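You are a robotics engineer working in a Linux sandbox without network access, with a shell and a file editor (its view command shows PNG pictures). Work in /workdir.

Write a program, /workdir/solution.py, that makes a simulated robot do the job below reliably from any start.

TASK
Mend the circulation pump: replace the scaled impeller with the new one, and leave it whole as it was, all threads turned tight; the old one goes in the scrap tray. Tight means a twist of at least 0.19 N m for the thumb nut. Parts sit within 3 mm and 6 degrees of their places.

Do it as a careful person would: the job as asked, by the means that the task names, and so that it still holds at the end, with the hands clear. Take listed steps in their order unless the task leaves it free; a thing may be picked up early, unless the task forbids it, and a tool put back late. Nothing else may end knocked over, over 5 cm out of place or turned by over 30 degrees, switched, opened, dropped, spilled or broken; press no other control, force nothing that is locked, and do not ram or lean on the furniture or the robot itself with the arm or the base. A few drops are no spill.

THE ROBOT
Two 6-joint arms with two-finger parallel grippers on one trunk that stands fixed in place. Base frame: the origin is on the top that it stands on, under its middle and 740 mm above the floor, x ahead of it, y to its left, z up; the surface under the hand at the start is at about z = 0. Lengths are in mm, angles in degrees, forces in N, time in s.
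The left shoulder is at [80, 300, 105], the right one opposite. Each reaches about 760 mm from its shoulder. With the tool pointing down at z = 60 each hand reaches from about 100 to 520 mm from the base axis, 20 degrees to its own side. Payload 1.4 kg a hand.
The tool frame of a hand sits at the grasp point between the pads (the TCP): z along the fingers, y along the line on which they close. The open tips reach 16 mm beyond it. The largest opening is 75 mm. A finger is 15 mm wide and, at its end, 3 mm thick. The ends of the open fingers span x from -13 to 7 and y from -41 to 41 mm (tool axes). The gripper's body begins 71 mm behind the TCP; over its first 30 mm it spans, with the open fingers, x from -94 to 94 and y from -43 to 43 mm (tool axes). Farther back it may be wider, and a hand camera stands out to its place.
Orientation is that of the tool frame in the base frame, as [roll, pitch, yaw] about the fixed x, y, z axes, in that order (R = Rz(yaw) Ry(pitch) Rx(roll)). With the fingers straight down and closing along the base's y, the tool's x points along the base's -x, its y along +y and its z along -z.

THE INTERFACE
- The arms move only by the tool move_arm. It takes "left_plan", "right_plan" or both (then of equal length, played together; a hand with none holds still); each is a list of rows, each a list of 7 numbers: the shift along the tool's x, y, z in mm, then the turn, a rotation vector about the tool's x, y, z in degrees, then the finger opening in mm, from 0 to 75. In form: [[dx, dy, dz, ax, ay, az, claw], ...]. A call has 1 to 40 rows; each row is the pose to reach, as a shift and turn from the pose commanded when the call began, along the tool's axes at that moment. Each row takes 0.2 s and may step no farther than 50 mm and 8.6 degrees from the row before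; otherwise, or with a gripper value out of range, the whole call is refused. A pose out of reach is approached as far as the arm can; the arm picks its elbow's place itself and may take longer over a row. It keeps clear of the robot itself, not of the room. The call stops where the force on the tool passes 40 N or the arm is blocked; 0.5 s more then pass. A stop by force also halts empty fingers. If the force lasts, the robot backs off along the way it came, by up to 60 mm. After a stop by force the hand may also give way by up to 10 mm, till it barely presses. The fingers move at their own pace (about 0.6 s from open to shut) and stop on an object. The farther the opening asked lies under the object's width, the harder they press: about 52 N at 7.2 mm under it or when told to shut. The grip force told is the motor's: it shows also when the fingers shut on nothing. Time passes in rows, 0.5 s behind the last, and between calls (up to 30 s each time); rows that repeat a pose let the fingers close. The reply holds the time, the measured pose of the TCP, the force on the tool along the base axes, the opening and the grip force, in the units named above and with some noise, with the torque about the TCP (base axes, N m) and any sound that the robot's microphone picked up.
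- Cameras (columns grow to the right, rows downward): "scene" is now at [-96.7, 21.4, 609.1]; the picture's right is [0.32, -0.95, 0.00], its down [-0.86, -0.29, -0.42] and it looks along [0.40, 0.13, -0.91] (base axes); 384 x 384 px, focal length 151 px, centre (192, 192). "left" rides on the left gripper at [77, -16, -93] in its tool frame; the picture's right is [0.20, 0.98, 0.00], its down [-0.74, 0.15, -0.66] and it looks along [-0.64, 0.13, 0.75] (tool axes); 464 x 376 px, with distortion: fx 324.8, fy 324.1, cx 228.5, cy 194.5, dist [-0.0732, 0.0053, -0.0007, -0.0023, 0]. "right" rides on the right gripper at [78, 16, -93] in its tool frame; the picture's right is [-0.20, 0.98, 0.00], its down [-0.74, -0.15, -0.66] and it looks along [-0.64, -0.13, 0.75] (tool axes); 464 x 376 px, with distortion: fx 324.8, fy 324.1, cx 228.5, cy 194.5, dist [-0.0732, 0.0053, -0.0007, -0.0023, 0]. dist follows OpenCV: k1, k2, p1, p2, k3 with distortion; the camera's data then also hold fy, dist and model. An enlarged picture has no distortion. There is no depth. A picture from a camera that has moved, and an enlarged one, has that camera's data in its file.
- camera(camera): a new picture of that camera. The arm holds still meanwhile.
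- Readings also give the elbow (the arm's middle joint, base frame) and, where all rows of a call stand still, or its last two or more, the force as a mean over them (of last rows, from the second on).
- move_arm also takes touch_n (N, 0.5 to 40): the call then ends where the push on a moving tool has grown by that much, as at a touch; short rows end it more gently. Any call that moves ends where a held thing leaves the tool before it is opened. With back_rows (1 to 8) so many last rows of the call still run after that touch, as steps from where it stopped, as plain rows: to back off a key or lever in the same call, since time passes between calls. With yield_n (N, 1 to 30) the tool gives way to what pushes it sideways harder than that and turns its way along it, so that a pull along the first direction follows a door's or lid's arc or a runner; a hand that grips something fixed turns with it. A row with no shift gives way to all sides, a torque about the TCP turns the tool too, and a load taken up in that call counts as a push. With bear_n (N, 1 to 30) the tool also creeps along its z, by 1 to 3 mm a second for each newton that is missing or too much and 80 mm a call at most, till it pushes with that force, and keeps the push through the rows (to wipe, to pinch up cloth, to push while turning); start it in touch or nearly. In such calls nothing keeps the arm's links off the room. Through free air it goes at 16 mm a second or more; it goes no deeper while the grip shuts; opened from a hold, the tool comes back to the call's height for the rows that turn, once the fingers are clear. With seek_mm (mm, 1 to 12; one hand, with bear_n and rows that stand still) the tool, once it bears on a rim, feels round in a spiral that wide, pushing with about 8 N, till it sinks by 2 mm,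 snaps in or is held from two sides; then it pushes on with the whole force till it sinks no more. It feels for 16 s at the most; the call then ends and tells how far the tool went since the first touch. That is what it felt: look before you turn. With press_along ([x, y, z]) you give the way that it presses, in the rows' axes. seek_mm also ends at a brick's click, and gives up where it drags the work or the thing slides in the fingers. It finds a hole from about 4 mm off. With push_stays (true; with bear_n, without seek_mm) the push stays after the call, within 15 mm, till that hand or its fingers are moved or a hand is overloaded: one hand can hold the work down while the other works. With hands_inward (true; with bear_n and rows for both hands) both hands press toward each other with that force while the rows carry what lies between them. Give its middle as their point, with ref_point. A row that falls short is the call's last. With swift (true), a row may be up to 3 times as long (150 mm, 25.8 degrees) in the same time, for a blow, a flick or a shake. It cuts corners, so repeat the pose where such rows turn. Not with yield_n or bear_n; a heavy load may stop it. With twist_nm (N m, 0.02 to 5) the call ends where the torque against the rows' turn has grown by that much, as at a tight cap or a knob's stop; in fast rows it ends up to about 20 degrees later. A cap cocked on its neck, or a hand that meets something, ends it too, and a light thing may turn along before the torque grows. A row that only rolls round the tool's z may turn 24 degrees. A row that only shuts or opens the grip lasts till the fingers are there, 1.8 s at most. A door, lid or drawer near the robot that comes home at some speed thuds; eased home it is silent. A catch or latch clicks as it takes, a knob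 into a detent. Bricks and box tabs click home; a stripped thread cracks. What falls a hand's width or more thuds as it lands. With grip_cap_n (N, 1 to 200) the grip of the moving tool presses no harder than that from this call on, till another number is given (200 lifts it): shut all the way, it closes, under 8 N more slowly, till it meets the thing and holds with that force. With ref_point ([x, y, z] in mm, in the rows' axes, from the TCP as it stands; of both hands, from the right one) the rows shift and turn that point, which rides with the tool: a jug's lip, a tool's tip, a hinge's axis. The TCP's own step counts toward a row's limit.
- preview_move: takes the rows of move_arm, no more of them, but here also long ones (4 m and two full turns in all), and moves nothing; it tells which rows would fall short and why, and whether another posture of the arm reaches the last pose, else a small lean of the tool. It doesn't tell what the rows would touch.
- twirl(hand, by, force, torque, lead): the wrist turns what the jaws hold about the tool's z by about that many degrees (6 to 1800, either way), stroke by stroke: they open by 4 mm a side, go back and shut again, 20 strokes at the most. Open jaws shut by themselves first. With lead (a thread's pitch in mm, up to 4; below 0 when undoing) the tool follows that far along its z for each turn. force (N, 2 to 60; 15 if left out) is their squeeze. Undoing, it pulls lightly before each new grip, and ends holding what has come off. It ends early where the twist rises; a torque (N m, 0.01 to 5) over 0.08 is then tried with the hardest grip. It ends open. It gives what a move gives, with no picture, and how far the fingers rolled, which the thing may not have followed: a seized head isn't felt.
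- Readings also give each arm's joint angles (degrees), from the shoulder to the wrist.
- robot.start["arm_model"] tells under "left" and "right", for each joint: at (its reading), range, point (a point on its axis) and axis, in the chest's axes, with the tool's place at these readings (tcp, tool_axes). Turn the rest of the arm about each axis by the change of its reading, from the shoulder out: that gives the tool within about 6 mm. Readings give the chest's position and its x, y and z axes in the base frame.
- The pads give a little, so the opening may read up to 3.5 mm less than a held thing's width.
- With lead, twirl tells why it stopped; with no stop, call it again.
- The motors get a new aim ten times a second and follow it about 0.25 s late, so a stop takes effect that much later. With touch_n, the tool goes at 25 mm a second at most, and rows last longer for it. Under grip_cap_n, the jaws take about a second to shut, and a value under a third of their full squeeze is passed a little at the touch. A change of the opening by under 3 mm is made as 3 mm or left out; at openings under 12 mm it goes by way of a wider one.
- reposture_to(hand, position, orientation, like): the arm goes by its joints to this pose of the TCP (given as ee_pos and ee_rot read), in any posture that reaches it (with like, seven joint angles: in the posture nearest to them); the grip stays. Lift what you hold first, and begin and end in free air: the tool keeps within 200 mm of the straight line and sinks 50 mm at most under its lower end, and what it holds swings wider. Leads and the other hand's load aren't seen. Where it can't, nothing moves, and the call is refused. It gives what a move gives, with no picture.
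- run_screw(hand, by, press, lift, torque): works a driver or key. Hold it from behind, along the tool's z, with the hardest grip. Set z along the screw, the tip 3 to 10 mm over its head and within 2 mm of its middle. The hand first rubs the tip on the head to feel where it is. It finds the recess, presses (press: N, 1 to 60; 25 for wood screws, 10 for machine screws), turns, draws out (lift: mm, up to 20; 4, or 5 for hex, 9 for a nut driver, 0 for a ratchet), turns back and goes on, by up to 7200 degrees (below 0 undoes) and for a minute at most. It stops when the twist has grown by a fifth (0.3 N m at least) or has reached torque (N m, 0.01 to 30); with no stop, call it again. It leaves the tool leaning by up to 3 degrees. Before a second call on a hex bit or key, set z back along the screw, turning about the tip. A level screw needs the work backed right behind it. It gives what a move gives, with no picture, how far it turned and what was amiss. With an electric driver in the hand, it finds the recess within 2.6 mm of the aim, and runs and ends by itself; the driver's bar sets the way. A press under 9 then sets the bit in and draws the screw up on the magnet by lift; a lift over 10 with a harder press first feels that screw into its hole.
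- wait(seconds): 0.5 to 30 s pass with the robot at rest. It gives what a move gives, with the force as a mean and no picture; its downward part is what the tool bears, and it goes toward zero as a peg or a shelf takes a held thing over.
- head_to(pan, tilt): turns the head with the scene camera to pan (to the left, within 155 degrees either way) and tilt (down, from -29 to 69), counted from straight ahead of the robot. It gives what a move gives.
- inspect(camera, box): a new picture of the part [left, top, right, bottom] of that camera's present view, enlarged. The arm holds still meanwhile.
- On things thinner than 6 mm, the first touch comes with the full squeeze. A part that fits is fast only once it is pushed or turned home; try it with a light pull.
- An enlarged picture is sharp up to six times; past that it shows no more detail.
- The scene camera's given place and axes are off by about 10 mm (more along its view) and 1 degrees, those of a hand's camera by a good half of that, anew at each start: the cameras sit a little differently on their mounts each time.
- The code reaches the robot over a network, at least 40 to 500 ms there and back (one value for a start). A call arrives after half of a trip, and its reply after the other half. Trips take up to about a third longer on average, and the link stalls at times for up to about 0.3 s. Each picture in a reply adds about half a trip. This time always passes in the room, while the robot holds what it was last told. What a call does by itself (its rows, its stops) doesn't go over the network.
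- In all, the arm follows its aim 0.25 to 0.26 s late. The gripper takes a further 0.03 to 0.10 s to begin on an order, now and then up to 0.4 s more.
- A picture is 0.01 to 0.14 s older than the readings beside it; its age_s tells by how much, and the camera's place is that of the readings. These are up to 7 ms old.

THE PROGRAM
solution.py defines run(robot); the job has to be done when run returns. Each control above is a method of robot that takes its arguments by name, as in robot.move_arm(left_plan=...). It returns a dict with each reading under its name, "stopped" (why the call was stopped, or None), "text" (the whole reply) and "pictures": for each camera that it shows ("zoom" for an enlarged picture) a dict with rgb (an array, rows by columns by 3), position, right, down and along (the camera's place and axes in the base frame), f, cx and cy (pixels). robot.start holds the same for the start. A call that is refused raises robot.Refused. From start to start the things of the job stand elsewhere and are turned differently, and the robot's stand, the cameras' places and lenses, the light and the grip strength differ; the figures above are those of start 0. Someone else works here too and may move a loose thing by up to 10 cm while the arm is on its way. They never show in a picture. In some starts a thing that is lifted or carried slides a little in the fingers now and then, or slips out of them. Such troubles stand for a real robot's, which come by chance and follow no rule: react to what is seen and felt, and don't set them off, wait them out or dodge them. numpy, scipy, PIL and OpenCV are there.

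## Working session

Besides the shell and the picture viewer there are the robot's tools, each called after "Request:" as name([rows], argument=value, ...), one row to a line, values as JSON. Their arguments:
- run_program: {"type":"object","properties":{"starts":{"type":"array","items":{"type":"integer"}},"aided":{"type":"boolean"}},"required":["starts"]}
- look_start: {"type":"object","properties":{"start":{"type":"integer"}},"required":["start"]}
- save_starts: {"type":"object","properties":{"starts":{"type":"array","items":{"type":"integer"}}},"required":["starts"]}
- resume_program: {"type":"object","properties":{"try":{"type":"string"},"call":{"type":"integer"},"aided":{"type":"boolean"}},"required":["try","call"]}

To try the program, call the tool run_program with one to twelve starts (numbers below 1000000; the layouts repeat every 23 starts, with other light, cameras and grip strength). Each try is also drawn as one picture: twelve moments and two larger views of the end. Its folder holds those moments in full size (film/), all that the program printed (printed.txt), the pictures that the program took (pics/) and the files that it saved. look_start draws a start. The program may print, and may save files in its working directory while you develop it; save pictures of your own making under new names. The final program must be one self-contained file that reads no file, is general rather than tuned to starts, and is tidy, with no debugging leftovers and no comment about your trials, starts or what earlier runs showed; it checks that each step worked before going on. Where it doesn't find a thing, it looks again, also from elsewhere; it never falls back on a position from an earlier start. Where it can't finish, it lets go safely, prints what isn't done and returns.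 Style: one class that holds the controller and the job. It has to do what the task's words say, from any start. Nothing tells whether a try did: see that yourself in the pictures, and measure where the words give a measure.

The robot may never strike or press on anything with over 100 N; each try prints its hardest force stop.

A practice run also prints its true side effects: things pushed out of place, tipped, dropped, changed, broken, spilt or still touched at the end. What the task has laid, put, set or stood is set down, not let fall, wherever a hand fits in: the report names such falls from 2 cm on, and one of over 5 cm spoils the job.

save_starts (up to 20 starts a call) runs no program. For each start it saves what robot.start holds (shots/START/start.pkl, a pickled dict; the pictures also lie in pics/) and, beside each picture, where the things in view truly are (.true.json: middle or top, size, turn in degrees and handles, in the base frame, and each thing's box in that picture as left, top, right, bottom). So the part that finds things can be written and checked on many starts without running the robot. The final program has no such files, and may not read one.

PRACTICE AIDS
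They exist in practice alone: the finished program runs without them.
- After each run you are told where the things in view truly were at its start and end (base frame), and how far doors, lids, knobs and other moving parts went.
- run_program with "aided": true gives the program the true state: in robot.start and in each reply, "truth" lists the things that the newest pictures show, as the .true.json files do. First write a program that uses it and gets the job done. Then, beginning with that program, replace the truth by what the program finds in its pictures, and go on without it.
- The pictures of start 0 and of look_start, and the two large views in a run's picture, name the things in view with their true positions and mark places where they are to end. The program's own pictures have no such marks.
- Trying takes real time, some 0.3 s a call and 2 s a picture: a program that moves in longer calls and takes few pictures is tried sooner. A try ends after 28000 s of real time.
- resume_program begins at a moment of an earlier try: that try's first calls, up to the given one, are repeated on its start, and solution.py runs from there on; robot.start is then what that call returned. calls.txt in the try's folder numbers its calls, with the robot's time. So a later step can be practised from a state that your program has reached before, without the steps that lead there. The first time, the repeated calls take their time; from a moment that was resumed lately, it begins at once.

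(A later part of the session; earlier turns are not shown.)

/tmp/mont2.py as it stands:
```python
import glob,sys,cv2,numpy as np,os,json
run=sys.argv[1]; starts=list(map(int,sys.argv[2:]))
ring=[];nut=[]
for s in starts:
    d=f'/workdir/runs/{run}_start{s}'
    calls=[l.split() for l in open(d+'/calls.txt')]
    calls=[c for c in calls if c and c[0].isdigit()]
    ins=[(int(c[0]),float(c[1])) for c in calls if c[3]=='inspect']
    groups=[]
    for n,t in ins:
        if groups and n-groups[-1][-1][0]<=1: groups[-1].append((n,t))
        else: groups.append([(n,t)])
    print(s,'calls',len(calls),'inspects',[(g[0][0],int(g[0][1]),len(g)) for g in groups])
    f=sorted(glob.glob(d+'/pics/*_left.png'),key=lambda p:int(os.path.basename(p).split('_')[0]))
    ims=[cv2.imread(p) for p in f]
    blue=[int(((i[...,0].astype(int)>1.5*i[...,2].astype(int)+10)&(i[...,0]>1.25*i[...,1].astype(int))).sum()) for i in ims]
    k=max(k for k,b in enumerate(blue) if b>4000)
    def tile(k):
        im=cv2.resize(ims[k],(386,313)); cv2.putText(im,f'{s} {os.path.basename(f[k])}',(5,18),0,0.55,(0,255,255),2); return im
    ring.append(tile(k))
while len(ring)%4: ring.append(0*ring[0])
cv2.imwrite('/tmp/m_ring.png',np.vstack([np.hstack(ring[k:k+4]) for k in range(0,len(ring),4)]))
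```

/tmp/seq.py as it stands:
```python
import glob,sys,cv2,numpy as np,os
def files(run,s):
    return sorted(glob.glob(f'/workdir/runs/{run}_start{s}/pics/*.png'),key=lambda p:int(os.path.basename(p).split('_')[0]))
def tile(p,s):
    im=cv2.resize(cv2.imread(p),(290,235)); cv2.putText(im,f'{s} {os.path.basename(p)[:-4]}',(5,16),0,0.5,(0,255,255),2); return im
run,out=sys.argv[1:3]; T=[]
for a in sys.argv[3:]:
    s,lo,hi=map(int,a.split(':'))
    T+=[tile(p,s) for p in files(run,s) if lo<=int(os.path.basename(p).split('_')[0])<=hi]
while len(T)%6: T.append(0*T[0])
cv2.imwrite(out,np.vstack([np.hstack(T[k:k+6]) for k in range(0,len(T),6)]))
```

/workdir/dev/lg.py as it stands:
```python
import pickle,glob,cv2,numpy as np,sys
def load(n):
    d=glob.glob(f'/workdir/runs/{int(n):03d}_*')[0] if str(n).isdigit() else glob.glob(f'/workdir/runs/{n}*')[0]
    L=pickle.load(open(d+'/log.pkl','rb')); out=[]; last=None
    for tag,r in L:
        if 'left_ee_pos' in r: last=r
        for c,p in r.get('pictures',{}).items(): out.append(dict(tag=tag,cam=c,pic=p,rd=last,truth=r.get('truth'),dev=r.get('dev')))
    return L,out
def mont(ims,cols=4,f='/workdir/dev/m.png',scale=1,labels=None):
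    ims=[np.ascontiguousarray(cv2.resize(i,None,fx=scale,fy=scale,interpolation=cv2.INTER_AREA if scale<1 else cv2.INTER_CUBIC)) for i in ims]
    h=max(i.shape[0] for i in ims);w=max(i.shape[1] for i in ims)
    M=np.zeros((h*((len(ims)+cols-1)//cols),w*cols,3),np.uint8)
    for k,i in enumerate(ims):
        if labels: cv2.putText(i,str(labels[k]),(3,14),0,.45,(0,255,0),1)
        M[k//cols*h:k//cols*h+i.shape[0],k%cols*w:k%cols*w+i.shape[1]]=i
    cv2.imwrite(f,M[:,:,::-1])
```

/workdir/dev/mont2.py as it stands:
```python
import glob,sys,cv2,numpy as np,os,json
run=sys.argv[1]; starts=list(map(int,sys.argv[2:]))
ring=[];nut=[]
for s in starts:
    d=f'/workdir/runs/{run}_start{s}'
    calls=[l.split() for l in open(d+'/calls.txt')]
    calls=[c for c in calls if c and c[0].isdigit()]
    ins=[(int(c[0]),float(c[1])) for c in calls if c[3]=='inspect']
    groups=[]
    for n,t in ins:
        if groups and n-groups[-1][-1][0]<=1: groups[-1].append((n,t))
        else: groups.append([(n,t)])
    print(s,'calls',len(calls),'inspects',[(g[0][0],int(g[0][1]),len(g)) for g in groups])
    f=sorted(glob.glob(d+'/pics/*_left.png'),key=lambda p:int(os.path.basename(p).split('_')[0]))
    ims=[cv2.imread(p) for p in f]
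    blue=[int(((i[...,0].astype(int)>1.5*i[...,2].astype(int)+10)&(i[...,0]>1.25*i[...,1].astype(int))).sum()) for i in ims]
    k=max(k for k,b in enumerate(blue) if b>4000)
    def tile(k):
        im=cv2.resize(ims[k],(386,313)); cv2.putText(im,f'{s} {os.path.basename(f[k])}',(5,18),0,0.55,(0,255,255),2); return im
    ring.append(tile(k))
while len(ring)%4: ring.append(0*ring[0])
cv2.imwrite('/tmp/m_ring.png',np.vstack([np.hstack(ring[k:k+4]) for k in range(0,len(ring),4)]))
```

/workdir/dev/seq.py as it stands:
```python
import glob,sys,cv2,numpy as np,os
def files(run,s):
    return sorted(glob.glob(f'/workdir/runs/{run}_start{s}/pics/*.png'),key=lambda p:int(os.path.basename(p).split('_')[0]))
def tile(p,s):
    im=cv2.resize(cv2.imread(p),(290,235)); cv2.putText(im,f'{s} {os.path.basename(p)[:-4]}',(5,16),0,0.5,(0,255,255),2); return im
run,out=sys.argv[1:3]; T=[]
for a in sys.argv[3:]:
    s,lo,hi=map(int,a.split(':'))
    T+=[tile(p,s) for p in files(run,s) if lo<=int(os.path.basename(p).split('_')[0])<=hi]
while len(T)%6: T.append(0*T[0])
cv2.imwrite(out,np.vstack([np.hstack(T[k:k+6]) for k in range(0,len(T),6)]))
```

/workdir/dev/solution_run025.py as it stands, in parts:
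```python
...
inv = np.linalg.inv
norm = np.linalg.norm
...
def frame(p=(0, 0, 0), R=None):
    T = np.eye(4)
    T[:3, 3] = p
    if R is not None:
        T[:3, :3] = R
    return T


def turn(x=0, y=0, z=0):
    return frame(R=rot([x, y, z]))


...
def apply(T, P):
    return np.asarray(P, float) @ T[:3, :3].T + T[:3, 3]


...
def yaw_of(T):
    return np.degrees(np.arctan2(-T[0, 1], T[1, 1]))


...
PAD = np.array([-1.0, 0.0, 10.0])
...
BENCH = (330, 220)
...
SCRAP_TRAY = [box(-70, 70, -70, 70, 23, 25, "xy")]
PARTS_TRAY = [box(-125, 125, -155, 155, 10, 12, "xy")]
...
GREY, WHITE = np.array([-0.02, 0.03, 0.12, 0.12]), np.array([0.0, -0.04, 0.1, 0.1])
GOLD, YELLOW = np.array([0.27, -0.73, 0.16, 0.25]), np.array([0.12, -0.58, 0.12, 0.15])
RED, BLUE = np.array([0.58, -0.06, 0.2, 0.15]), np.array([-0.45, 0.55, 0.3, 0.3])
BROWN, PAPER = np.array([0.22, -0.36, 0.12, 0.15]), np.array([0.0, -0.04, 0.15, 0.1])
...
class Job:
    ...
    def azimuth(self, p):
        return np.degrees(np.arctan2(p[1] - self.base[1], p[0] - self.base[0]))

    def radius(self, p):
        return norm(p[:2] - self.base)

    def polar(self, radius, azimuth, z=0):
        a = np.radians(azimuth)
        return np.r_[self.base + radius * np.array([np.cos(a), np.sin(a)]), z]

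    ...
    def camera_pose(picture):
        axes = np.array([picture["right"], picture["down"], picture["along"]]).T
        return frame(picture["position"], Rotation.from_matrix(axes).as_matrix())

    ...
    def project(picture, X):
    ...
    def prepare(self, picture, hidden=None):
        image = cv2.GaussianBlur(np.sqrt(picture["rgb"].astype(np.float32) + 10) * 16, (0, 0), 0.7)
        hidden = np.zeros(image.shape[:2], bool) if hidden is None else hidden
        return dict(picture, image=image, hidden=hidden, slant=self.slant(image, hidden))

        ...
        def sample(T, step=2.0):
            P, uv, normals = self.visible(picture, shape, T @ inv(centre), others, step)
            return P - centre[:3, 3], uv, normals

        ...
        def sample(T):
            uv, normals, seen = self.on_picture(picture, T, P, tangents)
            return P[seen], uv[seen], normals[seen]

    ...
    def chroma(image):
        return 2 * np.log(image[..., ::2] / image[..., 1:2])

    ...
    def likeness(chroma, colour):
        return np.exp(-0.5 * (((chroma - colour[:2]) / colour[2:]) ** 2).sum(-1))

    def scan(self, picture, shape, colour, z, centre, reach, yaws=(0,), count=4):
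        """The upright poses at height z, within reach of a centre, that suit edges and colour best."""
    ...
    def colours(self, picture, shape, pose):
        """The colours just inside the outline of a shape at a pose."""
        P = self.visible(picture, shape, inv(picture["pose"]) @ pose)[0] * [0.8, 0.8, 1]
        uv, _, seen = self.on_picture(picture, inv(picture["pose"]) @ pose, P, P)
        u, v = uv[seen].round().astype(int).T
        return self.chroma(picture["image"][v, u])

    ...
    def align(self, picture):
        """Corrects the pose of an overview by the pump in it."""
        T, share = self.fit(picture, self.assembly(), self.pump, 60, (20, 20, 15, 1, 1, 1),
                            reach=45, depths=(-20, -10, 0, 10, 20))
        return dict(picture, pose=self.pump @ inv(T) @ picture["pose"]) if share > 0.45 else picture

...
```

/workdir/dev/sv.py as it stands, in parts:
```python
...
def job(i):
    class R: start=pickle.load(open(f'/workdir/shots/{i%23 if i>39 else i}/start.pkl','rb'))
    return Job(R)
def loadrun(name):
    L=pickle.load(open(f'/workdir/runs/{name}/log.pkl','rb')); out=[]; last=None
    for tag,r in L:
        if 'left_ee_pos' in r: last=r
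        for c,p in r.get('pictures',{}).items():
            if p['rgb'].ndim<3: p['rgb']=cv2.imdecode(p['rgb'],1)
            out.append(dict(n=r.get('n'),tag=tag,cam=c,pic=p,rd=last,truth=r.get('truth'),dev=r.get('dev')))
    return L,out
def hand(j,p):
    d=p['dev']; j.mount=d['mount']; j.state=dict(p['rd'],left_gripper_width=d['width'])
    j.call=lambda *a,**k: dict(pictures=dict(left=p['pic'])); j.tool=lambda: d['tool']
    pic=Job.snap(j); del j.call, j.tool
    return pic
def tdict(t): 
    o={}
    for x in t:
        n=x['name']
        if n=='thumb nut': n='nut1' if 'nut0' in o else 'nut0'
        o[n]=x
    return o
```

```bash
cd /workdir/dev; export OMP_NUM_THREADS=1; cat > tr1.py <<'EOF'
from sv import *
import re,random
random.seed(1)
runs=[d.split('/')[-1] for d in sorted(glob.glob('../runs/0[12][0-9]_start*/log.pkl'))]
runs=[d.split('/')[-2] for d in sorted(glob.glob('../runs/02[024]_start*/log.pkl')+glob.glob('../runs/019_start*/log.pkl'))]
runs=runs[int(sys.argv[1])::2]
out=[]
for run in runs:
    L,P=loadrun(run); j=job(int(run.split('start')[1])%23)
    tr=next((t for tag,r in L for t in r.get('truth') or () if t['name']=='scrap tray'),None)
    if tr is None: continue
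    c=np.array(tr['centre'],float)
    H=[p for p in P if p['cam']=='left' and p['dev'] and p['dev'].get('pump') is not None and p['n']>30]
    def off(p):
        T=p['dev']['tool']@inv(p['dev']['mount']); return norm(apply(p['dev']['tool'],PAD)[:2]-c[:2]),apply(p['dev']['tool'],PAD)[2]
    near=[p for p in H if off(p)[1]>105 and norm(apply(p['dev']['tool'],PAD)[:2]-(j.polar(min(j.radius(c)-30,480),j.azimuth(c)))[:2])<45]
    for p in near:
        pic=hand(j,p); f=j.scan(pic,SCRAP_TRAY,RED,0,c,130,range(0,90,2),1)[0]
        g=j.scan(pic,SCRAP_TRAY,np.array([0,0,99,99.]),0,f[1][:3,3],4,[round(yaw_of(f[1]))],1)[0][0]
        out.append((run,p['n'],'T',f[0],norm(f[1][:2,3]-c[:2]),g,p['dev']['width']))
    for p in random.sample(H,5):
        pic=hand(j,p); q=apply(p['dev']['tool'],PAD)*[1,1,0]
        f=j.scan(pic,SCRAP_TRAY,RED,0,q,130,range(0,90,2),1)[0]
        out.append((run,p['n'],'R',f[0],norm(f[1][:2,3]-c[:2]),0,p['dev']['width']))
pickle.dump(out,open(f'/tmp/tr{sys.argv[1]}.pkl','wb'))
EOF
(timeout 550 python tr1.py 0 & timeout 550 python tr1.py 1; wait); python - <<'EOF'
import pickle,numpy as np
o=pickle.load(open('/tmp/tr0.pkl','rb'))+pickle.load(open('/tmp/tr1.pkl','rb'))
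T=sorted([x for x in o if x[2]=='T'],key=lambda x:x[3])
print(len(T)); 
for x in T[:14]: print(x[0],x[1],'score %.2f err %.0f edges %.2f tint %.2f w %.0f'%(x[3],x[4],x[5],(x[3]/x[5])**2,x[6]))
print('err max',max(x[4] for x in T))
R=[x for x in o if x[2]=='R']
print('far-off matches',sorted((round(x[3],2),round(x[4])) for x in R if x[4]>15)[::-1][:25])
print('right matches',sorted((round(x[3],2),round(x[4])) for x in R if x[4]<=15)[:25])
EOF
```

```text
Traceback (most recent call last):
  File "/workdir/dev/tr1.py", line 21, in <module>
    for p in random.sample(H,5):
             ~~~~~~~~~~~~~^^^^^
ValueError: Sample larger than population or is negative
Traceback (most recent call last):
  File "<stdin>", line 2, in <module>
FileNotFoundError: [Errno 2] No such file or directory: '/tmp/tr1.pkl'
```

```bash
cd /workdir/dev; export OMP_NUM_THREADS=1; sed -i 's/random.sample(H,5)/random.sample(H,min(5,len(H)))/' tr1.py; timeout 550 python tr1.py 1; cat > tr2.py <<'EOF'
import pickle,numpy as np
o=pickle.load(open('/tmp/tr0.pkl','rb'))+pickle.load(open('/tmp/tr1.pkl','rb'))
T=sorted([x for x in o if x[2]=='T'],key=lambda x:x[3])
print(len(T)); 
for x in T[:22]: print(x[0],x[1],'score %.2f err %.0f edges %.2f tint %.2f w %.0f'%(x[3],x[4],x[5],(x[3]/x[5])**2,x[6]))
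print('err max',max(x[4] for x in T))
R=[x for x in o if x[2]=='R']
print('far-off matches',sorted((round(x[3],2),round(x[4])) for x in R if x[4]>15)[::-1][:25])
print('right matches',sorted((round(x[3],2),round(x[4])) for x in R if x[4]<=15)[:25])
EOF
python tr2.py
```

```text
154
019_start2 691 score 0.39 err 25 edges 0.62 tint 0.39 w 75
024_start107 335 score 0.40 err 10 edges 0.67 tint 0.34 w 15
024_start107 336 score 0.40 err 8 edges 0.68 tint 0.35 w 15
019_start2 701 score 0.41 err 14 edges 0.70 tint 0.33 w 75
019_start1 301 score 0.42 err 14 edges 0.58 tint 0.51 w 15
019_start1 300 score 0.42 err 14 edges 0.58 tint 0.52 w 15
022_start52 337 score 0.43 err 3 edges 0.64 tint 0.45 w 15
019_start2 314 score 0.43 err 20 edges 0.72 tint 0.37 w 75
022_start52 338 score 0.44 err 4 edges 0.65 tint 0.45 w 15
019_start6 323 score 0.46 err 4 edges 0.64 tint 0.51 w 15
019_start6 322 score 0.46 err 4 edges 0.64 tint 0.51 w 15
019_start2 297 score 0.46 err 18 edges 0.68 tint 0.45 w 15
019_start2 298 score 0.46 err 18 edges 0.68 tint 0.45 w 15
024_start101 321 score 0.48 err 3 edges 0.73 tint 0.42 w 15
024_start101 320 score 0.48 err 3 edges 0.73 tint 0.42 w 15
022_start55 305 score 0.50 err 2 edges 0.69 tint 0.53 w 15
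022_start55 304 score 0.50 err 6 edges 0.78 tint 0.41 w 15
024_start110 336 score 0.50 err 2 edges 0.67 tint 0.56 w 15
024_start110 337 score 0.50 err 2 edges 0.67 tint 0.57 w 15
020_start15 303 score 0.52 err 14 edges 0.74 tint 0.48 w 15
020_start15 304 score 0.52 err 10 edges 0.72 tint 0.51 w 15
024_start108 337 score 0.52 err 4 edges 0.72 tint 0.52 w 15
err max 25.298221281347036
far-off matches [(0.76, 16), (0.3, 17), (0.21, 17), (0.18, 117), (0.18, 98), (0.18, 95), (0.18, 87), (0.17, 101), (0.16, 99), (0.16, 57), (0.15, 369), (0.15, 100), (0.14, 145), (0.14, 129), (0.14, 123), (0.14, 122), (0.14, 97), (0.13, 368), (0.13, 368), (0.13, 139), (0.13, 136), (0.13, 128), (0.13, 124), (0.13, 97), (0.12, 401)]
right matches [(0.12, 13), (0.13, 3), (0.17, 6), (0.37, 4), (0.43, 4), (0.49, 2), (0.49, 3), (0.5, 4), (0.52, 5), (0.56, 3), (0.62, 2), (0.68, 2), (0.7, 6), (0.7, 7)]
```

```bash
cd /workdir/dev; export OMP_NUM_THREADS=1; cat > tr3.py <<'EOF'
from sv import *
import json
j=job(15)
for n in (345,352):
    d='/workdir/runs/026_start130/pics/%d_left'%n
    pic=json.load(open(d+'.json')); pic['rgb']=cv2.imread(d+'.png')[...,::-1].copy()
    best=[]
    for pitch in (-6,-3,0,3,6):
        p=j.prepare(dict(pic,pose=j.camera_pose(pic)@turn(x=pitch)))
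        f=j.scan(p,SCRAP_TRAY,RED,0,(370,-191),130,range(0,90,2),1)[0]
        g=j.scan(p,SCRAP_TRAY,np.array([0,0,99,99.]),0,f[1][:3,3],4,[round(yaw_of(f[1]))],1)[0][0]
        print(n,pitch,'score %.2f edges %.2f tint %.2f'%(f[0],g,(f[0]/g)**2),f[1][:2,3],yaw_of(f[1]))
    print('chroma lit',j.chroma(p['image'][70:90,220:250].reshape(-1,3)).mean(0),'shade',j.chroma(p['image'][70:80,170:178].reshape(-1,3)).mean(0))
# tray colour in the last hand picture of each unaided run, and in the scene picture
for d in sorted(glob.glob('/workdir/runs/02[56]_start*')):
    f=sorted(glob.glob(d+'/pics/*_left.png'),key=lambda p:int(p.split('/')[-1].split('_')[0]))
    im=j.prepare(dict(rgb=cv2.imread(f[-1 if '130' not in d else -3])[...,::-1].copy()))['image']; c=j.chroma(im)
    m=(c[...,0]>0.3)&(c[...,0]+c[...,1]>0.25)
    print(d[-3:],m.sum(),np.percentile(c[m][:,0],[10,50,90]),np.percentile(c[m][:,1],[10,50,90]),'wood',np.median(c[:60].reshape(-1,2),0))
EOF
python tr3.py
```

```text
345 -6 score 0.30 edges 0.55 tint 0.30 [ 412. -249.] -0.0
345 -3 score 0.32 edges 0.62 tint 0.26 [ 392. -235.] 6.000000000000001
345 0 score 0.34 edges 0.62 tint 0.30 [ 380. -221.] 4.0
345 3 score 0.36 edges 0.70 tint 0.26 [ 364. -211.] 6.000000000000001
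345 6 score 0.36 edges 0.71 tint 0.25 [ 354. -185.] 6.000000000000001
chroma lit [ 0.76 -0.2 ] shade [ 0.8  -0.18]
352 -6 score 0.29 edges 0.53 tint 0.30 [ 410. -247.] -0.0
352 -3 score 0.31 edges 0.62 tint 0.25 [ 392. -235.] 4.0
352 0 score 0.33 edges 0.62 tint 0.29 [ 380. -217.] 2.0
352 3 score 0.36 edges 0.74 tint 0.23 [ 366. -209.] 6.000000000000001
352 6 score 0.35 edges 0.69 tint 0.25 [ 354. -185.] 8.0
chroma lit [ 0.76 -0.2 ] shade [ 0.85 -0.17]
112 26133 [0.4  0.52 0.91] [-0.09 -0.05 -0.03] wood [ 0.14 -0.13]
113 28858 [0.47 0.58 0.89] [-0.13 -0.07 -0.04] wood [ 0.22 -0.2 ]
114 27559 [0.52 0.68 0.99] [-0.13 -0.08 -0.06] wood [ 0.19 -0.2 ]
115 26215 [0.37 0.49 0.84] [-0.07 -0.02  0.01] wood [ 0.12 -0.15]
116 23359 [0.41 0.51 0.94] [-0.11 -0.03 -0.01] wood [ 0.16 -0.15]
117 23493 [0.4  0.58 0.94] [-0.09 -0.01  0.01] wood [ 0.16 -0.12]
118 28061 [0.47 0.67 0.93] [-0.12 -0.09 -0.07] wood [ 0.23 -0.21]
119 28944 [0.44 0.66 0.91] [-0.1  -0.06 -0.03] wood [ 0.17 -0.08]
120 24825 [0.37 0.56 0.96] [-0.11 -0.04 -0.02] wood [ 0.14 -0.12]
121 26245 [0.42 0.49 0.91] [-0.12 -0.05 -0.03] wood [ 0.17 -0.19]
122 27534 [0.45 0.59 0.95] [-0.1  -0.05 -0.02] wood [ 0.14 -0.07]
123 28427 [0.43 0.62 0.95] [-0.16 -0.1  -0.07] wood [ 0.2  -0.16]
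124 16503 [0.61 0.73 0.91] [-0.18 -0.1  -0.05] wood [ 0.14 -0.2 ]
125 29124 [0.51 0.72 0.96] [-0.15 -0.13 -0.1 ] wood [ 0.26 -0.26]
126 26489 [0.44 0.62 0.92] [-0.17 -0.14 -0.12] wood [ 0.18 -0.23]
127 23308 [0.33 0.49 0.88] [-0.04  0.03  0.05] wood [ 0.11 -0.08]
128 26333 [0.39 0.57 0.93] [-0.15 -0.09 -0.06] wood [ 0.12 -0.17]
129 26161 [0.46 0.51 0.94] [-0.12 -0.04 -0.02] wood [ 0.18 -0.19]
130 17402 [0.69 0.8  0.95] [-0.31 -0.19 -0.14] wood [ 0.21 -0.26]
131 25565 [0.49 0.6  0.93] [-0.15 -0.07 -0.05] wood [ 0.16 -0.18]
132 27203 [0.45 0.64 0.92] [-0.16 -0.1  -0.08] wood [ 0.18 -0.21]
133 25788 [0.35 0.46 0.86] [-0.06  0.    0.02] wood [ 0.08 -0.08]
134 27550 [0.4  0.64 0.92] [-0.08 -0.04 -0.01] wood [ 0.15 -0.13]
135 23240 [0.42 0.53 0.96] [-0.11 -0.03 -0.01] wood [ 0.15 -0.16]
```

```bash
cd /workdir/dev; export OMP_NUM_THREADS=1
cat > au1.py <<'EOF'
from sv import *
runs=[d.split('/')[-2] for d in sorted(glob.glob('../runs/02[024]_start*/log.pkl')+glob.glob('../runs/01[789]_start*/log.pkl'))]
runs=runs[int(sys.argv[1])::2]
out=[]
NAMES={12.6:'nut',29:'ring',16.05:'cover',8.08:'imp'}
for run in runs:
    try: L,P=loadrun(run); F=pickle.load(open(f'../runs/{run}/fits.pkl','rb'))
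    except Exception as e: continue
    j=job(int(run.split('start')[1])%23)
    H={p['n']:p for p in P if p['cam']=='left' and p['dev'] and 'mount' in p['dev']}
    done=set()
    for n,shape,T,share in F:
        name=NAMES.get(shape[0][4]) if shape[0][0]=='tube' else None
        if not name or share<0.6 or n not in H or n in done: continue
        done.add(n); p=H[n]; pic=hand(j,p); W=pic['pose']@T
        if name=='imp':
            t=tdict(p['truth'] or []); c=[(norm(np.array(t[k]['centre'])-apply(W,(0,0,14))),k) for k in ('new impeller','scaled impeller') if k in t]
            if not c or min(c)[0]>25: continue
            name=min(c)[1]
        C=j.colours(pic,shape,W)
        out.append((run,n,name,W[2,3],p['dev']['width'],C.astype(np.float32),share))
pickle.dump(out,open(f'/tmp/au{sys.argv[1]}.pkl','wb'))
EOF
(timeout 570 python au1.py 0 & timeout 570 python au1.py 1; wait); cat > au2.py <<'EOF'
from sv import *
o=pickle.load(open('/tmp/au0.pkl','rb'))+pickle.load(open('/tmp/au1.pkl','rb'))
COL={'nut':GOLD,'ring':BLUE,'cover':GREY,'new impeller':WHITE,'scaled impeller':BROWN}
for name,c in COL.items():
    X=[x for x in o if x[2]==name and x[3]<15 and len(x[5])]
    t=np.array([Job.likeness(x[5],c).mean() for x in X]); m=np.array([np.median(x[5],0) for x in X])
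    print(name,len(X),'tint pct',np.percentile(t,[0,1,5,50]),'median r',np.percentile(m[:,0],[0,5,50,95,100]),'b',np.percentile(m[:,1],[0,5,50,95,100]),c)
    print('    worst',[(X[k][0],X[k][1],round(t[k],2)) for k in np.argsort(t)[:4]])
EOF
python au2.py
```

```text
nut 300 tint pct [0.31 0.37 0.48 0.68] median r [0.1  0.17 0.28 0.35 0.5 ] b [-0.89 -0.86 -0.8  -0.64 -0.52] [ 0.27 -0.73  0.16  0.25]
    worst [('022_start66', 588, np.float64(0.31)), ('022_start65', 747, np.float64(0.36)), ('024_start105', 522, np.float64(0.37)), ('024_start102', 613, np.float64(0.37))]
ring 142 tint pct [0.47 0.6  0.66 0.78] median r [-0.53 -0.52 -0.43 -0.29 -0.19] b [0.35 0.44 0.51 0.59 0.61] [-0.45  0.55  0.3   0.3 ]
    worst [('022_start65', 530, np.float64(0.47)), ('022_start68', 462, np.float64(0.59)), ('022_start68', 295, np.float64(0.61)), ('024_start102', 406, np.float64(0.63))]
cover 145 tint pct [0.49 0.54 0.64 0.83] median r [-0.11 -0.08 -0.01  0.05  0.09] b [-0.05 -0.04  0.01  0.07  0.11] [-0.02  0.03  0.12  0.12]
    worst [('022_start65', 581, np.float64(0.49)), ('022_start65', 575, np.float64(0.5)), ('024_start106', 573, np.float64(0.6)), ('022_start65', 266, np.float64(0.61))]
new impeller 136 tint pct [0.23 0.31 0.5  0.86] median r [-0.07 -0.05  0.02  0.1   0.14] b [-0.13 -0.11 -0.05  0.    0.03] [ 0.   -0.04  0.1   0.1 ]
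    worst [('022_start65', 359, np.float64(0.23)), ('022_start65', 351, np.float64(0.31)), ('022_start60', 322, np.float64(0.31)), ('022_start65', 47, np.float64(0.32))]
scaled impeller 116 tint pct [0.3  0.31 0.34 0.6 ] median r [0.07 0.09 0.17 0.25 0.33] b [-0.36 -0.31 -0.24 -0.16 -0.15] [ 0.22 -0.36  0.12  0.15]
    worst [('022_start59', 321, np.float64(0.3)), ('024_start100', 826, np.float64(0.31)), ('022_start59', 725, np.float64(0.32)), ('024_start106', 858, np.float64(0.32))]
```

```bash
cd /workdir/dev; export OMP_NUM_THREADS=1; cat > au3.py <<'EOF'
from sv import *
runs=[d.split('/')[-2] for d in sorted(glob.glob('../runs/02[024]_start*/log.pkl')+glob.glob('../runs/019_start*/log.pkl'))]
runs=runs[int(sys.argv[1])::2]
RED2=np.array([0.66,-0.08,0.25,0.16])
out=[]
for run in runs:
    L,P=loadrun(run); j=job(int(run.split('start')[1])%23)
    tt={}
    for tag,r in L[:60]:
        for t in r.get('truth') or (): tt.setdefault(t['name'],t)
    ov=[p for p in P if p['cam']=='overview'][:1]
    H=[p for p in P if p['cam']=='left' and p['dev'] and p['dev'].get('pump') is not None and p['n']>30]
    if not ov or not H: continue
    j.pump=H[0]['dev']['pump']; pic=j.align(j.prepare(ov[0]['pic']))
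    row=[run]
    for nm,shape,col,yaws in (('scrap tray',SCRAP_TRAY,RED,range(0,90,2)),('scrap tray',SCRAP_TRAY,RED2,range(0,90,2)),('parts tray',PARTS_TRAY,YELLOW,range(0,180,2))):
        if nm not in tt: row+=[0,0,0]; continue
        c=np.array(tt[nm]['centre'][:2]); f=j.scan(pic,shape,col,0,BENCH,480,yaws)
        e=[norm(p[:2,3]-c) for s,p in f]
        row+=[max([s for (s,p),x in zip(f,e) if x<30]+[0]),max([s for (s,p),x in zip(f,e) if x>=30]+[0]),min(e)]
    if 'parts tray' in tt:
        t=tt['parts tray']; T=frame((*t['centre'][:2],4))@turn(z=t['yaw']); G=apply(T,[(x,y,0) for x in range(-100,101,10) for y in range(-120,121,10)])
        uv=j.project(pic,apply(inv(pic['pose']),G)).round().astype(int); h,w=pic['image'].shape[:2]; uv=uv[(uv>=0).all(1)&(uv<[w,h]).all(1)]
        row+=list(np.median(j.chroma(pic['image'][uv[:,1],uv[:,0]]),0))
    print(row[0],'L%d'%(int(run.split('start')[1])%23),np.array(row[1:]),flush=True)
EOF
(timeout 570 python au3.py 0 > /tmp/o0 & timeout 570 python au3.py 1 > /tmp/o1; wait); cat /tmp/o0 /tmp/o1 | sort -k2,2V | tr -s ' '
```

```text
019_start1 L1 [ 0.72 0.23 15.3 0.7 0.22 15.3 0.69 0.27 12.53 0. -0.5 ]
019_start2 L2 [ 0.76 0.23 12.08 0.81 0.26 12.08 0.84 0.34 14.04 0.13 -0.58]
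019_start3 L3 [ 0.8 0.25 5.39 0.8 0.24 5. 0.69 0.29 10. 0.1 -0.59]
020_start3 L3 [ 0.81 0.25 5. 0.81 0.24 5. 0.66 0.28 11.31 0.1 -0.59]
019_start4 L4 [ 0.86 0.27 4.24 0.82 0.26 1.41 0.81 0.34 4.12 0.16 -0.62]
019_start5 L5 [ 0.77 0.23 6.4 0.74 0.22 7.81 0.9 0.36 8.06 0.14 -0.61]
020_start5 L5 [ 0.77 0.23 7.81 0.74 0.22 7.81 0.89 0.37 8.06 0.14 -0.61]
019_start6 L6 [ 0.9 0.25 5. 0.87 0.25 5. 0.77 0.3 4.12 0.12 -0.61]
022_start52 L6 [ 0.89 0.25 5.39 0.85 0.24 5. 0.81 0.31 8.06 0.13 -0.64]
022_start53 L7 [ 0.75 0.23 6.08 0.71 0.23 2.24 0.33 0.22 3. -0.02 0.05]
019_start8 L8 [ 0.88 0.28 13.6 0.85 0.28 11.7 0.8 0.32 18.03 0.14 -0.61]
024_start100 L8 [ 0.88 0.27 2.24 0.86 0.27 5. 0.79 0.33 13.15 0.14 -0.65]
022_start55 L9 [ 0.76 0.34 1.41 0.75 0.33 1.41 0.76 0.33 1. 0.17 -0.65]
024_start101 L9 [ 0.82 0.33 1.41 0.83 0.33 1.41 0.78 0.3 2.24 0.12 -0.65]
019_start10 L10 [ 0.83 0.26 6.08 0.8 0.25 6.08 0.72 0.31 11.05 0.05 -0.57]
024_start102 L10 [ 0.83 0.26 2.24 0.81 0.27 2.24 0.67 0.3 3.16 0.18 -0.59]
019_start11 L11 [ 0.88 0.24 20.02 0.85 0.25 18.25 0.85 0.34 19.03 0.16 -0.62]
022_start57 L11 [ 0.87 0.24 2.24 0.91 0.26 2.24 0.68 0.29 13.34 0.18 -0.65]
024_start103 L11 [ 0.85 0.24 2.24 0.85 0.24 5. 0.77 0.27 5.1 0. -0.56]
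019_start12 L12 [ 0.87 0.29 7.62 0.87 0.3 7.62 0.95 0.36 11.4 0.13 -0.6 ]
024_start104 L12 [ 0.89 0.29 1.41 0.88 0.32 7.07 0.76 0.31 3.16 0.2 -0.66]
020_start13 L13 [ 0. 0.86 33.24 0. 0.85 31.26 0. 0.63 35.23 0.19 -0.67]
022_start13 L13 [ 0.85 0.25 5.39 0.83 0.24 5. 0.63 0.26 5. 0.18 -0.67]
022_start59 L13 [ 0.84 0.25 3.61 0.81 0.24 4.12 0.73 0.26 5. 0.14 -0.6 ]
024_start105 L13 [ 0.84 0.3 12.04 0.82 0.25 4.12 0.75 0.31 4.12 0.13 -0.63]
022_start60 L14 [ 0.87 0.33 2.83 0.87 0.34 2. 0.64 0.27 7.62 0.21 -0.66]
024_start106 L14 [ 0.84 0.34 4. 0.84 0.33 4.47 0.83 0.32 5.1 0.11 -0.57]
020_start15 L15 [ 0.8 0.36 10.05 0.81 0.35 10.05 0.9 0.37 20.4 0.12 -0.6 ]
024_start107 L15 [ 0.82 0.29 3. 0.84 0.29 3. 0.83 0.33 2.83 0.14 -0.62]
019_start16 L16 [ 0.85 0.28 8.25 0.83 0.26 6.32 0.29 0.17 10.44 -0. -0.01]
022_start62 L16 [ 0.81 0.25 5.66 0.84 0.25 4.47 0.18 0.17 15.13 0.08 -0.12]
024_start108 L16 [ 0.87 0.27 4.47 0.84 0.27 4.47 0.24 0.16 16.76 0.04 -0.06]
020_start17 L17 [ 0.86 0.26 15.13 0.82 0.26 13.15 0.82 0.33 15.81 0.14 -0.59]
024_start109 L17 [ 0.81 0.27 3. 0.87 0.29 1. 0.78 0.32 3.16 0.19 -0.63]
022_start64 L18 [ 0.86 0.27 6.32 0.86 0.28 2. 0.76 0.29 3. 0.11 -0.61]
024_start110 L18 [ 0.86 0.26 5.66 0.83 0.25 6.32 0.77 0.3 6.71 0.12 -0.61]
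022_start65 L19 [ 0.83 0.24 16.12 0.86 0.26 16.12 0.65 0.27 14.87 0.2 -0.67]
024_start111 L19 [ 0.79 0.26 2. 0.76 0.26 0. 0.83 0.3 4.12 0.1 -0.53]
022_start66 L20 [ 0.84 0.26 5. 0.81 0.26 3.61 0.84 0.32 6.4 0.13 -0.61]
020_start21 L21 [ 0.87 0.27 4.47 0.89 0.29 4.47 0.72 0.28 3.61 0.14 -0.66]
019_start22 L22 [ 0.82 0.27 19.31 0.8 0.27 17.46 0.9 0.33 17.12 0.13 -0.62]
022_start68 L22 [ 0.8 0.26 19.92 0.75 0.25 19.92 0.81 0.31 19.72 0.17 -0.61]
```

```bash
cd /workdir; python dev/mont2.py 026 124 125 126 127 128 129 131 132 133 134 135; cat > dev/nuts.py <<'EOF'
# for each stud the last picture in which the hand camera is close to it and looks at it
import glob,sys,cv2,numpy as np,os,json
run=sys.argv[1]; T=[]
for s in map(int,sys.argv[2:]):
    d=f'/workdir/runs/{run}_start{s}'
    pics=sorted(glob.glob(d+'/pics/*_left.png'),key=lambda p:int(os.path.basename(p).split('_')[0]))
    def at(p):
        c=json.load(open(p[:-3]+'json')); return np.array(c['position'])+130*np.array(c['along'])
    A=np.array([at(p) for p in pics]); high=A[:,2]>85
    last=max(k for k in range(len(pics)-1) if high[k] and np.linalg.norm(A[k]-A[k-1])<45 and np.linalg.norm(A[k]-A[k-2])<45)
    first=max(k for k in range(8,last) if all(high[k-8:k+1]) and np.linalg.norm(A[k,:2]-A[last,:2])>80 and np.ptp(A[k-8:k+1,:2],axis=0).max()<30)
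    for k in (first,last):
        im=cv2.resize(cv2.imread(pics[k]),(290,235)); cv2.putText(im,f'{s} {os.path.basename(pics[k])[:-4]}',(5,16),0,0.5,(0,255,255),2); T.append(im)
while len(T)%6: T.append(0*T[0])
cv2.imwrite(f'/tmp/m_nuts{run}.png',np.vstack([np.hstack(T[k:k+6]) for k in range(0,len(T),6)]))
EOF
python dev/nuts.py 025 114 115 119 122; python dev/nuts.py 026 124 125 126 127 128 129 131 132 133 134 135; python -c "
import cv2,numpy as np
cv2.imwrite('/tmp/a.png',np.vstack([cv2.imread('/tmp/m_nuts025.png'),cv2.imread('/tmp/m_nuts026.png')]))"
```

```text
124 calls 711 inspects [(3, 5, 8), (30, 79, 1)]
125 calls 696 inspects [(4, 6, 6), (31, 80, 1)]
126 calls 801 inspects [(3, 4, 6), (12, 15, 6), (36, 82, 1)]
127 calls 685 inspects [(3, 5, 8), (30, 79, 1)]
128 calls 756 inspects [(3, 4, 8), (30, 74, 1)]
129 calls 798 inspects [(3, 5, 6), (12, 17, 6), (21, 30, 9), (48, 103, 1), (358, 576, 1)]
131 calls 745 inspects [(3, 5, 6), (12, 19, 6), (36, 110, 1)]
132 calls 718 inspects [(3, 5, 6), (12, 16, 6), (21, 28, 9), (48, 100, 1)]
133 calls 737 inspects [(3, 5, 6), (28, 85, 1)]
134 calls 850 inspects [(3, 5, 6), (28, 77, 1), (407, 601, 1), (662, 935, 1), (693, 980, 1), (725, 1025, 1)]
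135 calls 852 inspects [(3, 5, 6), (28, 79, 1)]
```

View /tmp/a.png

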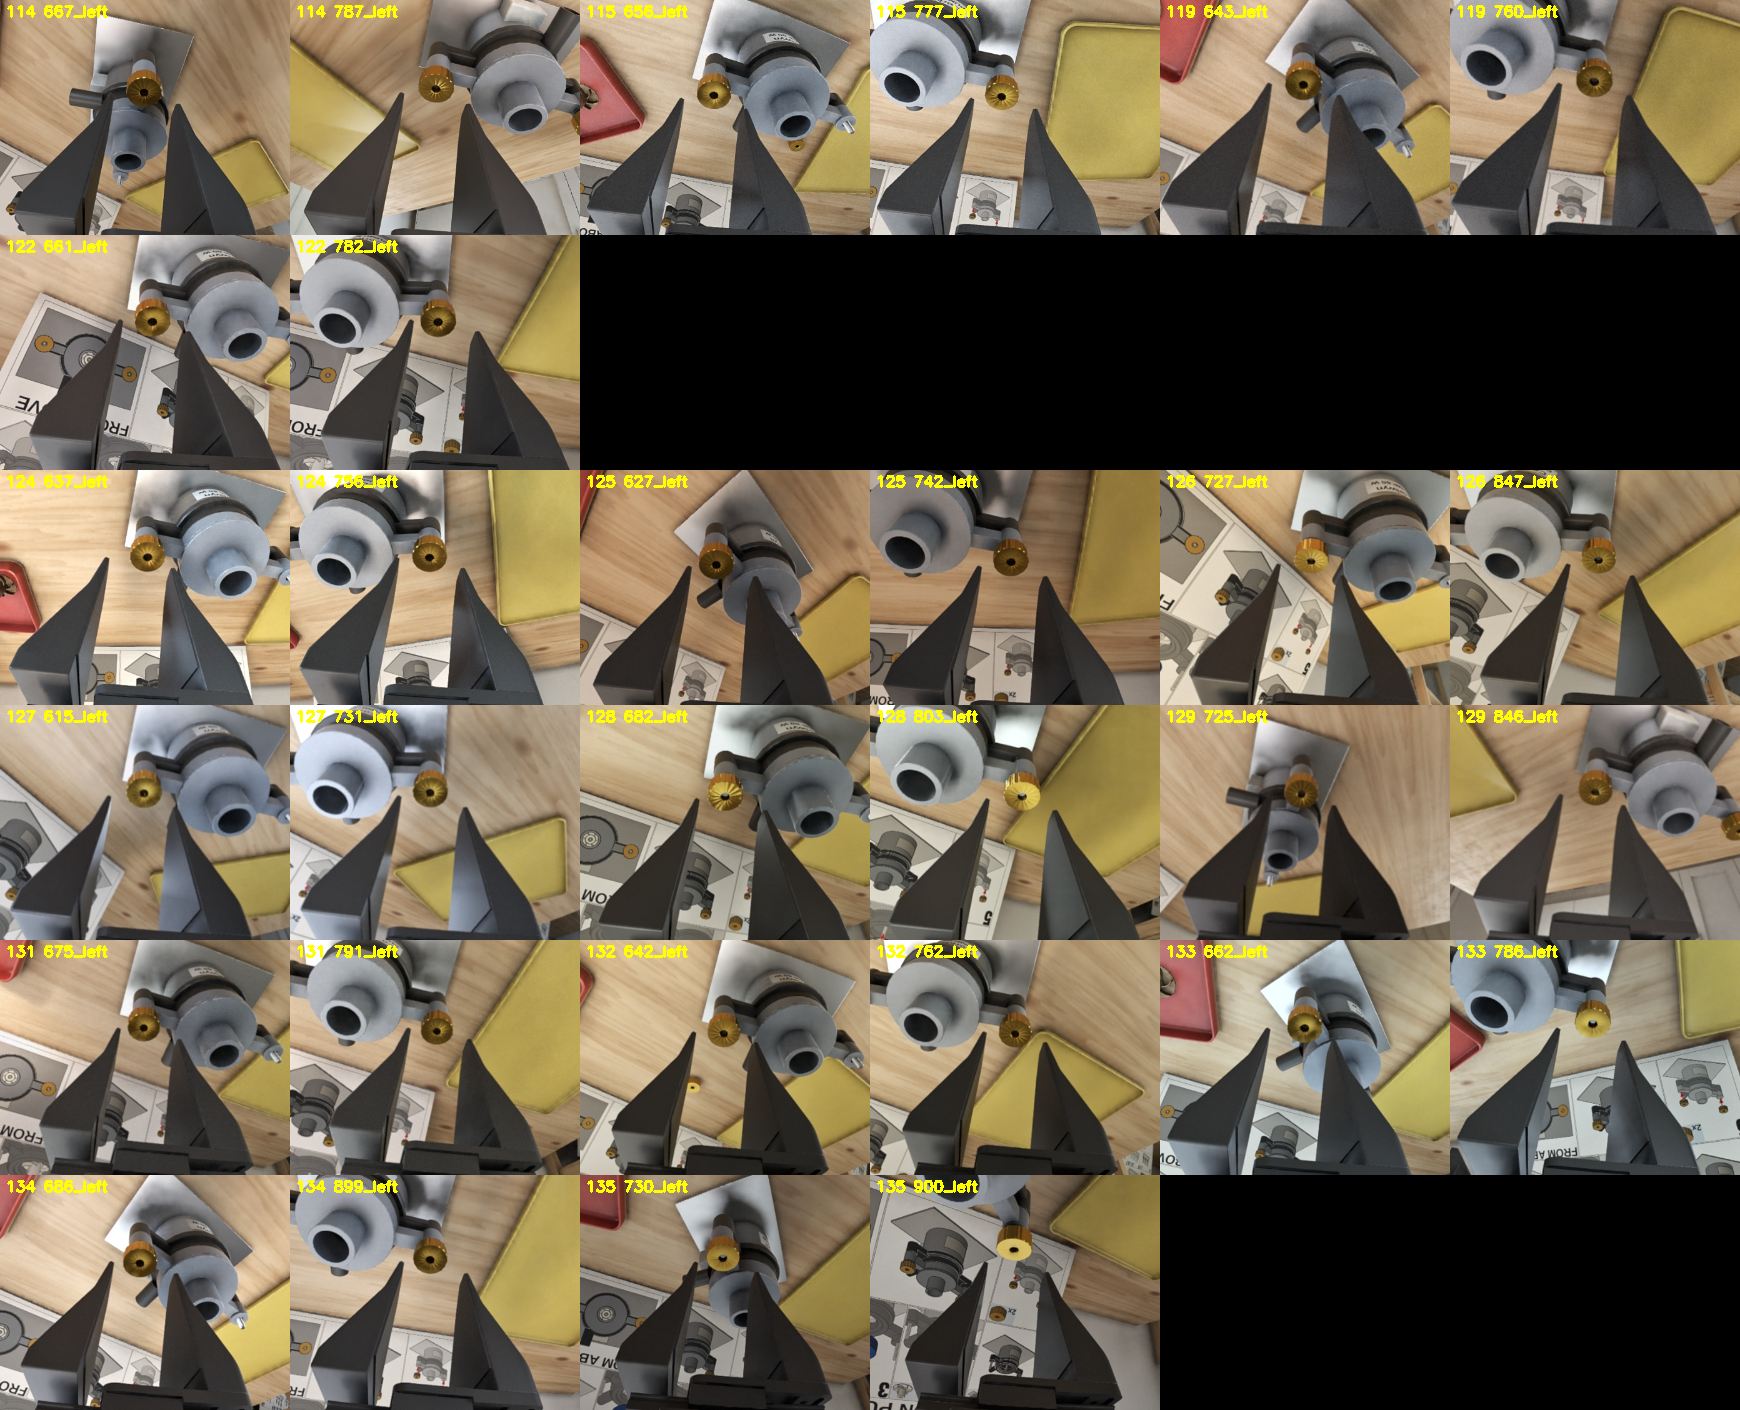

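View /tmp/m_ring.png

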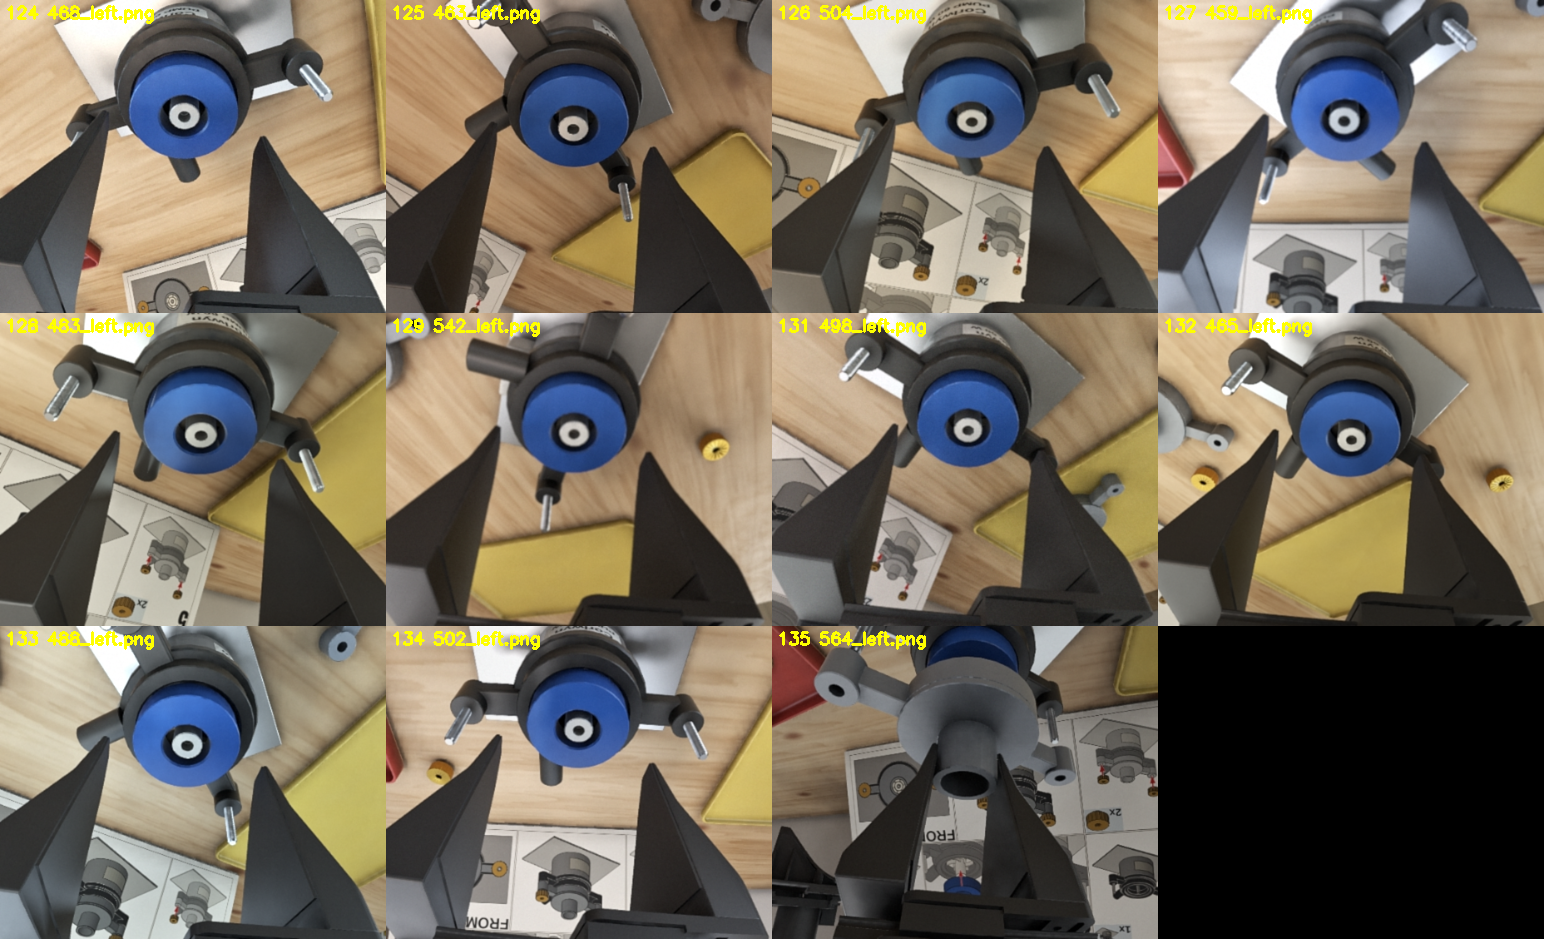

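```bash
cd /workdir; python dev/seq.py 026 /tmp/a.png 134:440:452 134:690:785; python dev/seq.py 026 /tmp/b.png 135:505:625 129:392:402
```

```text
(no output)
```

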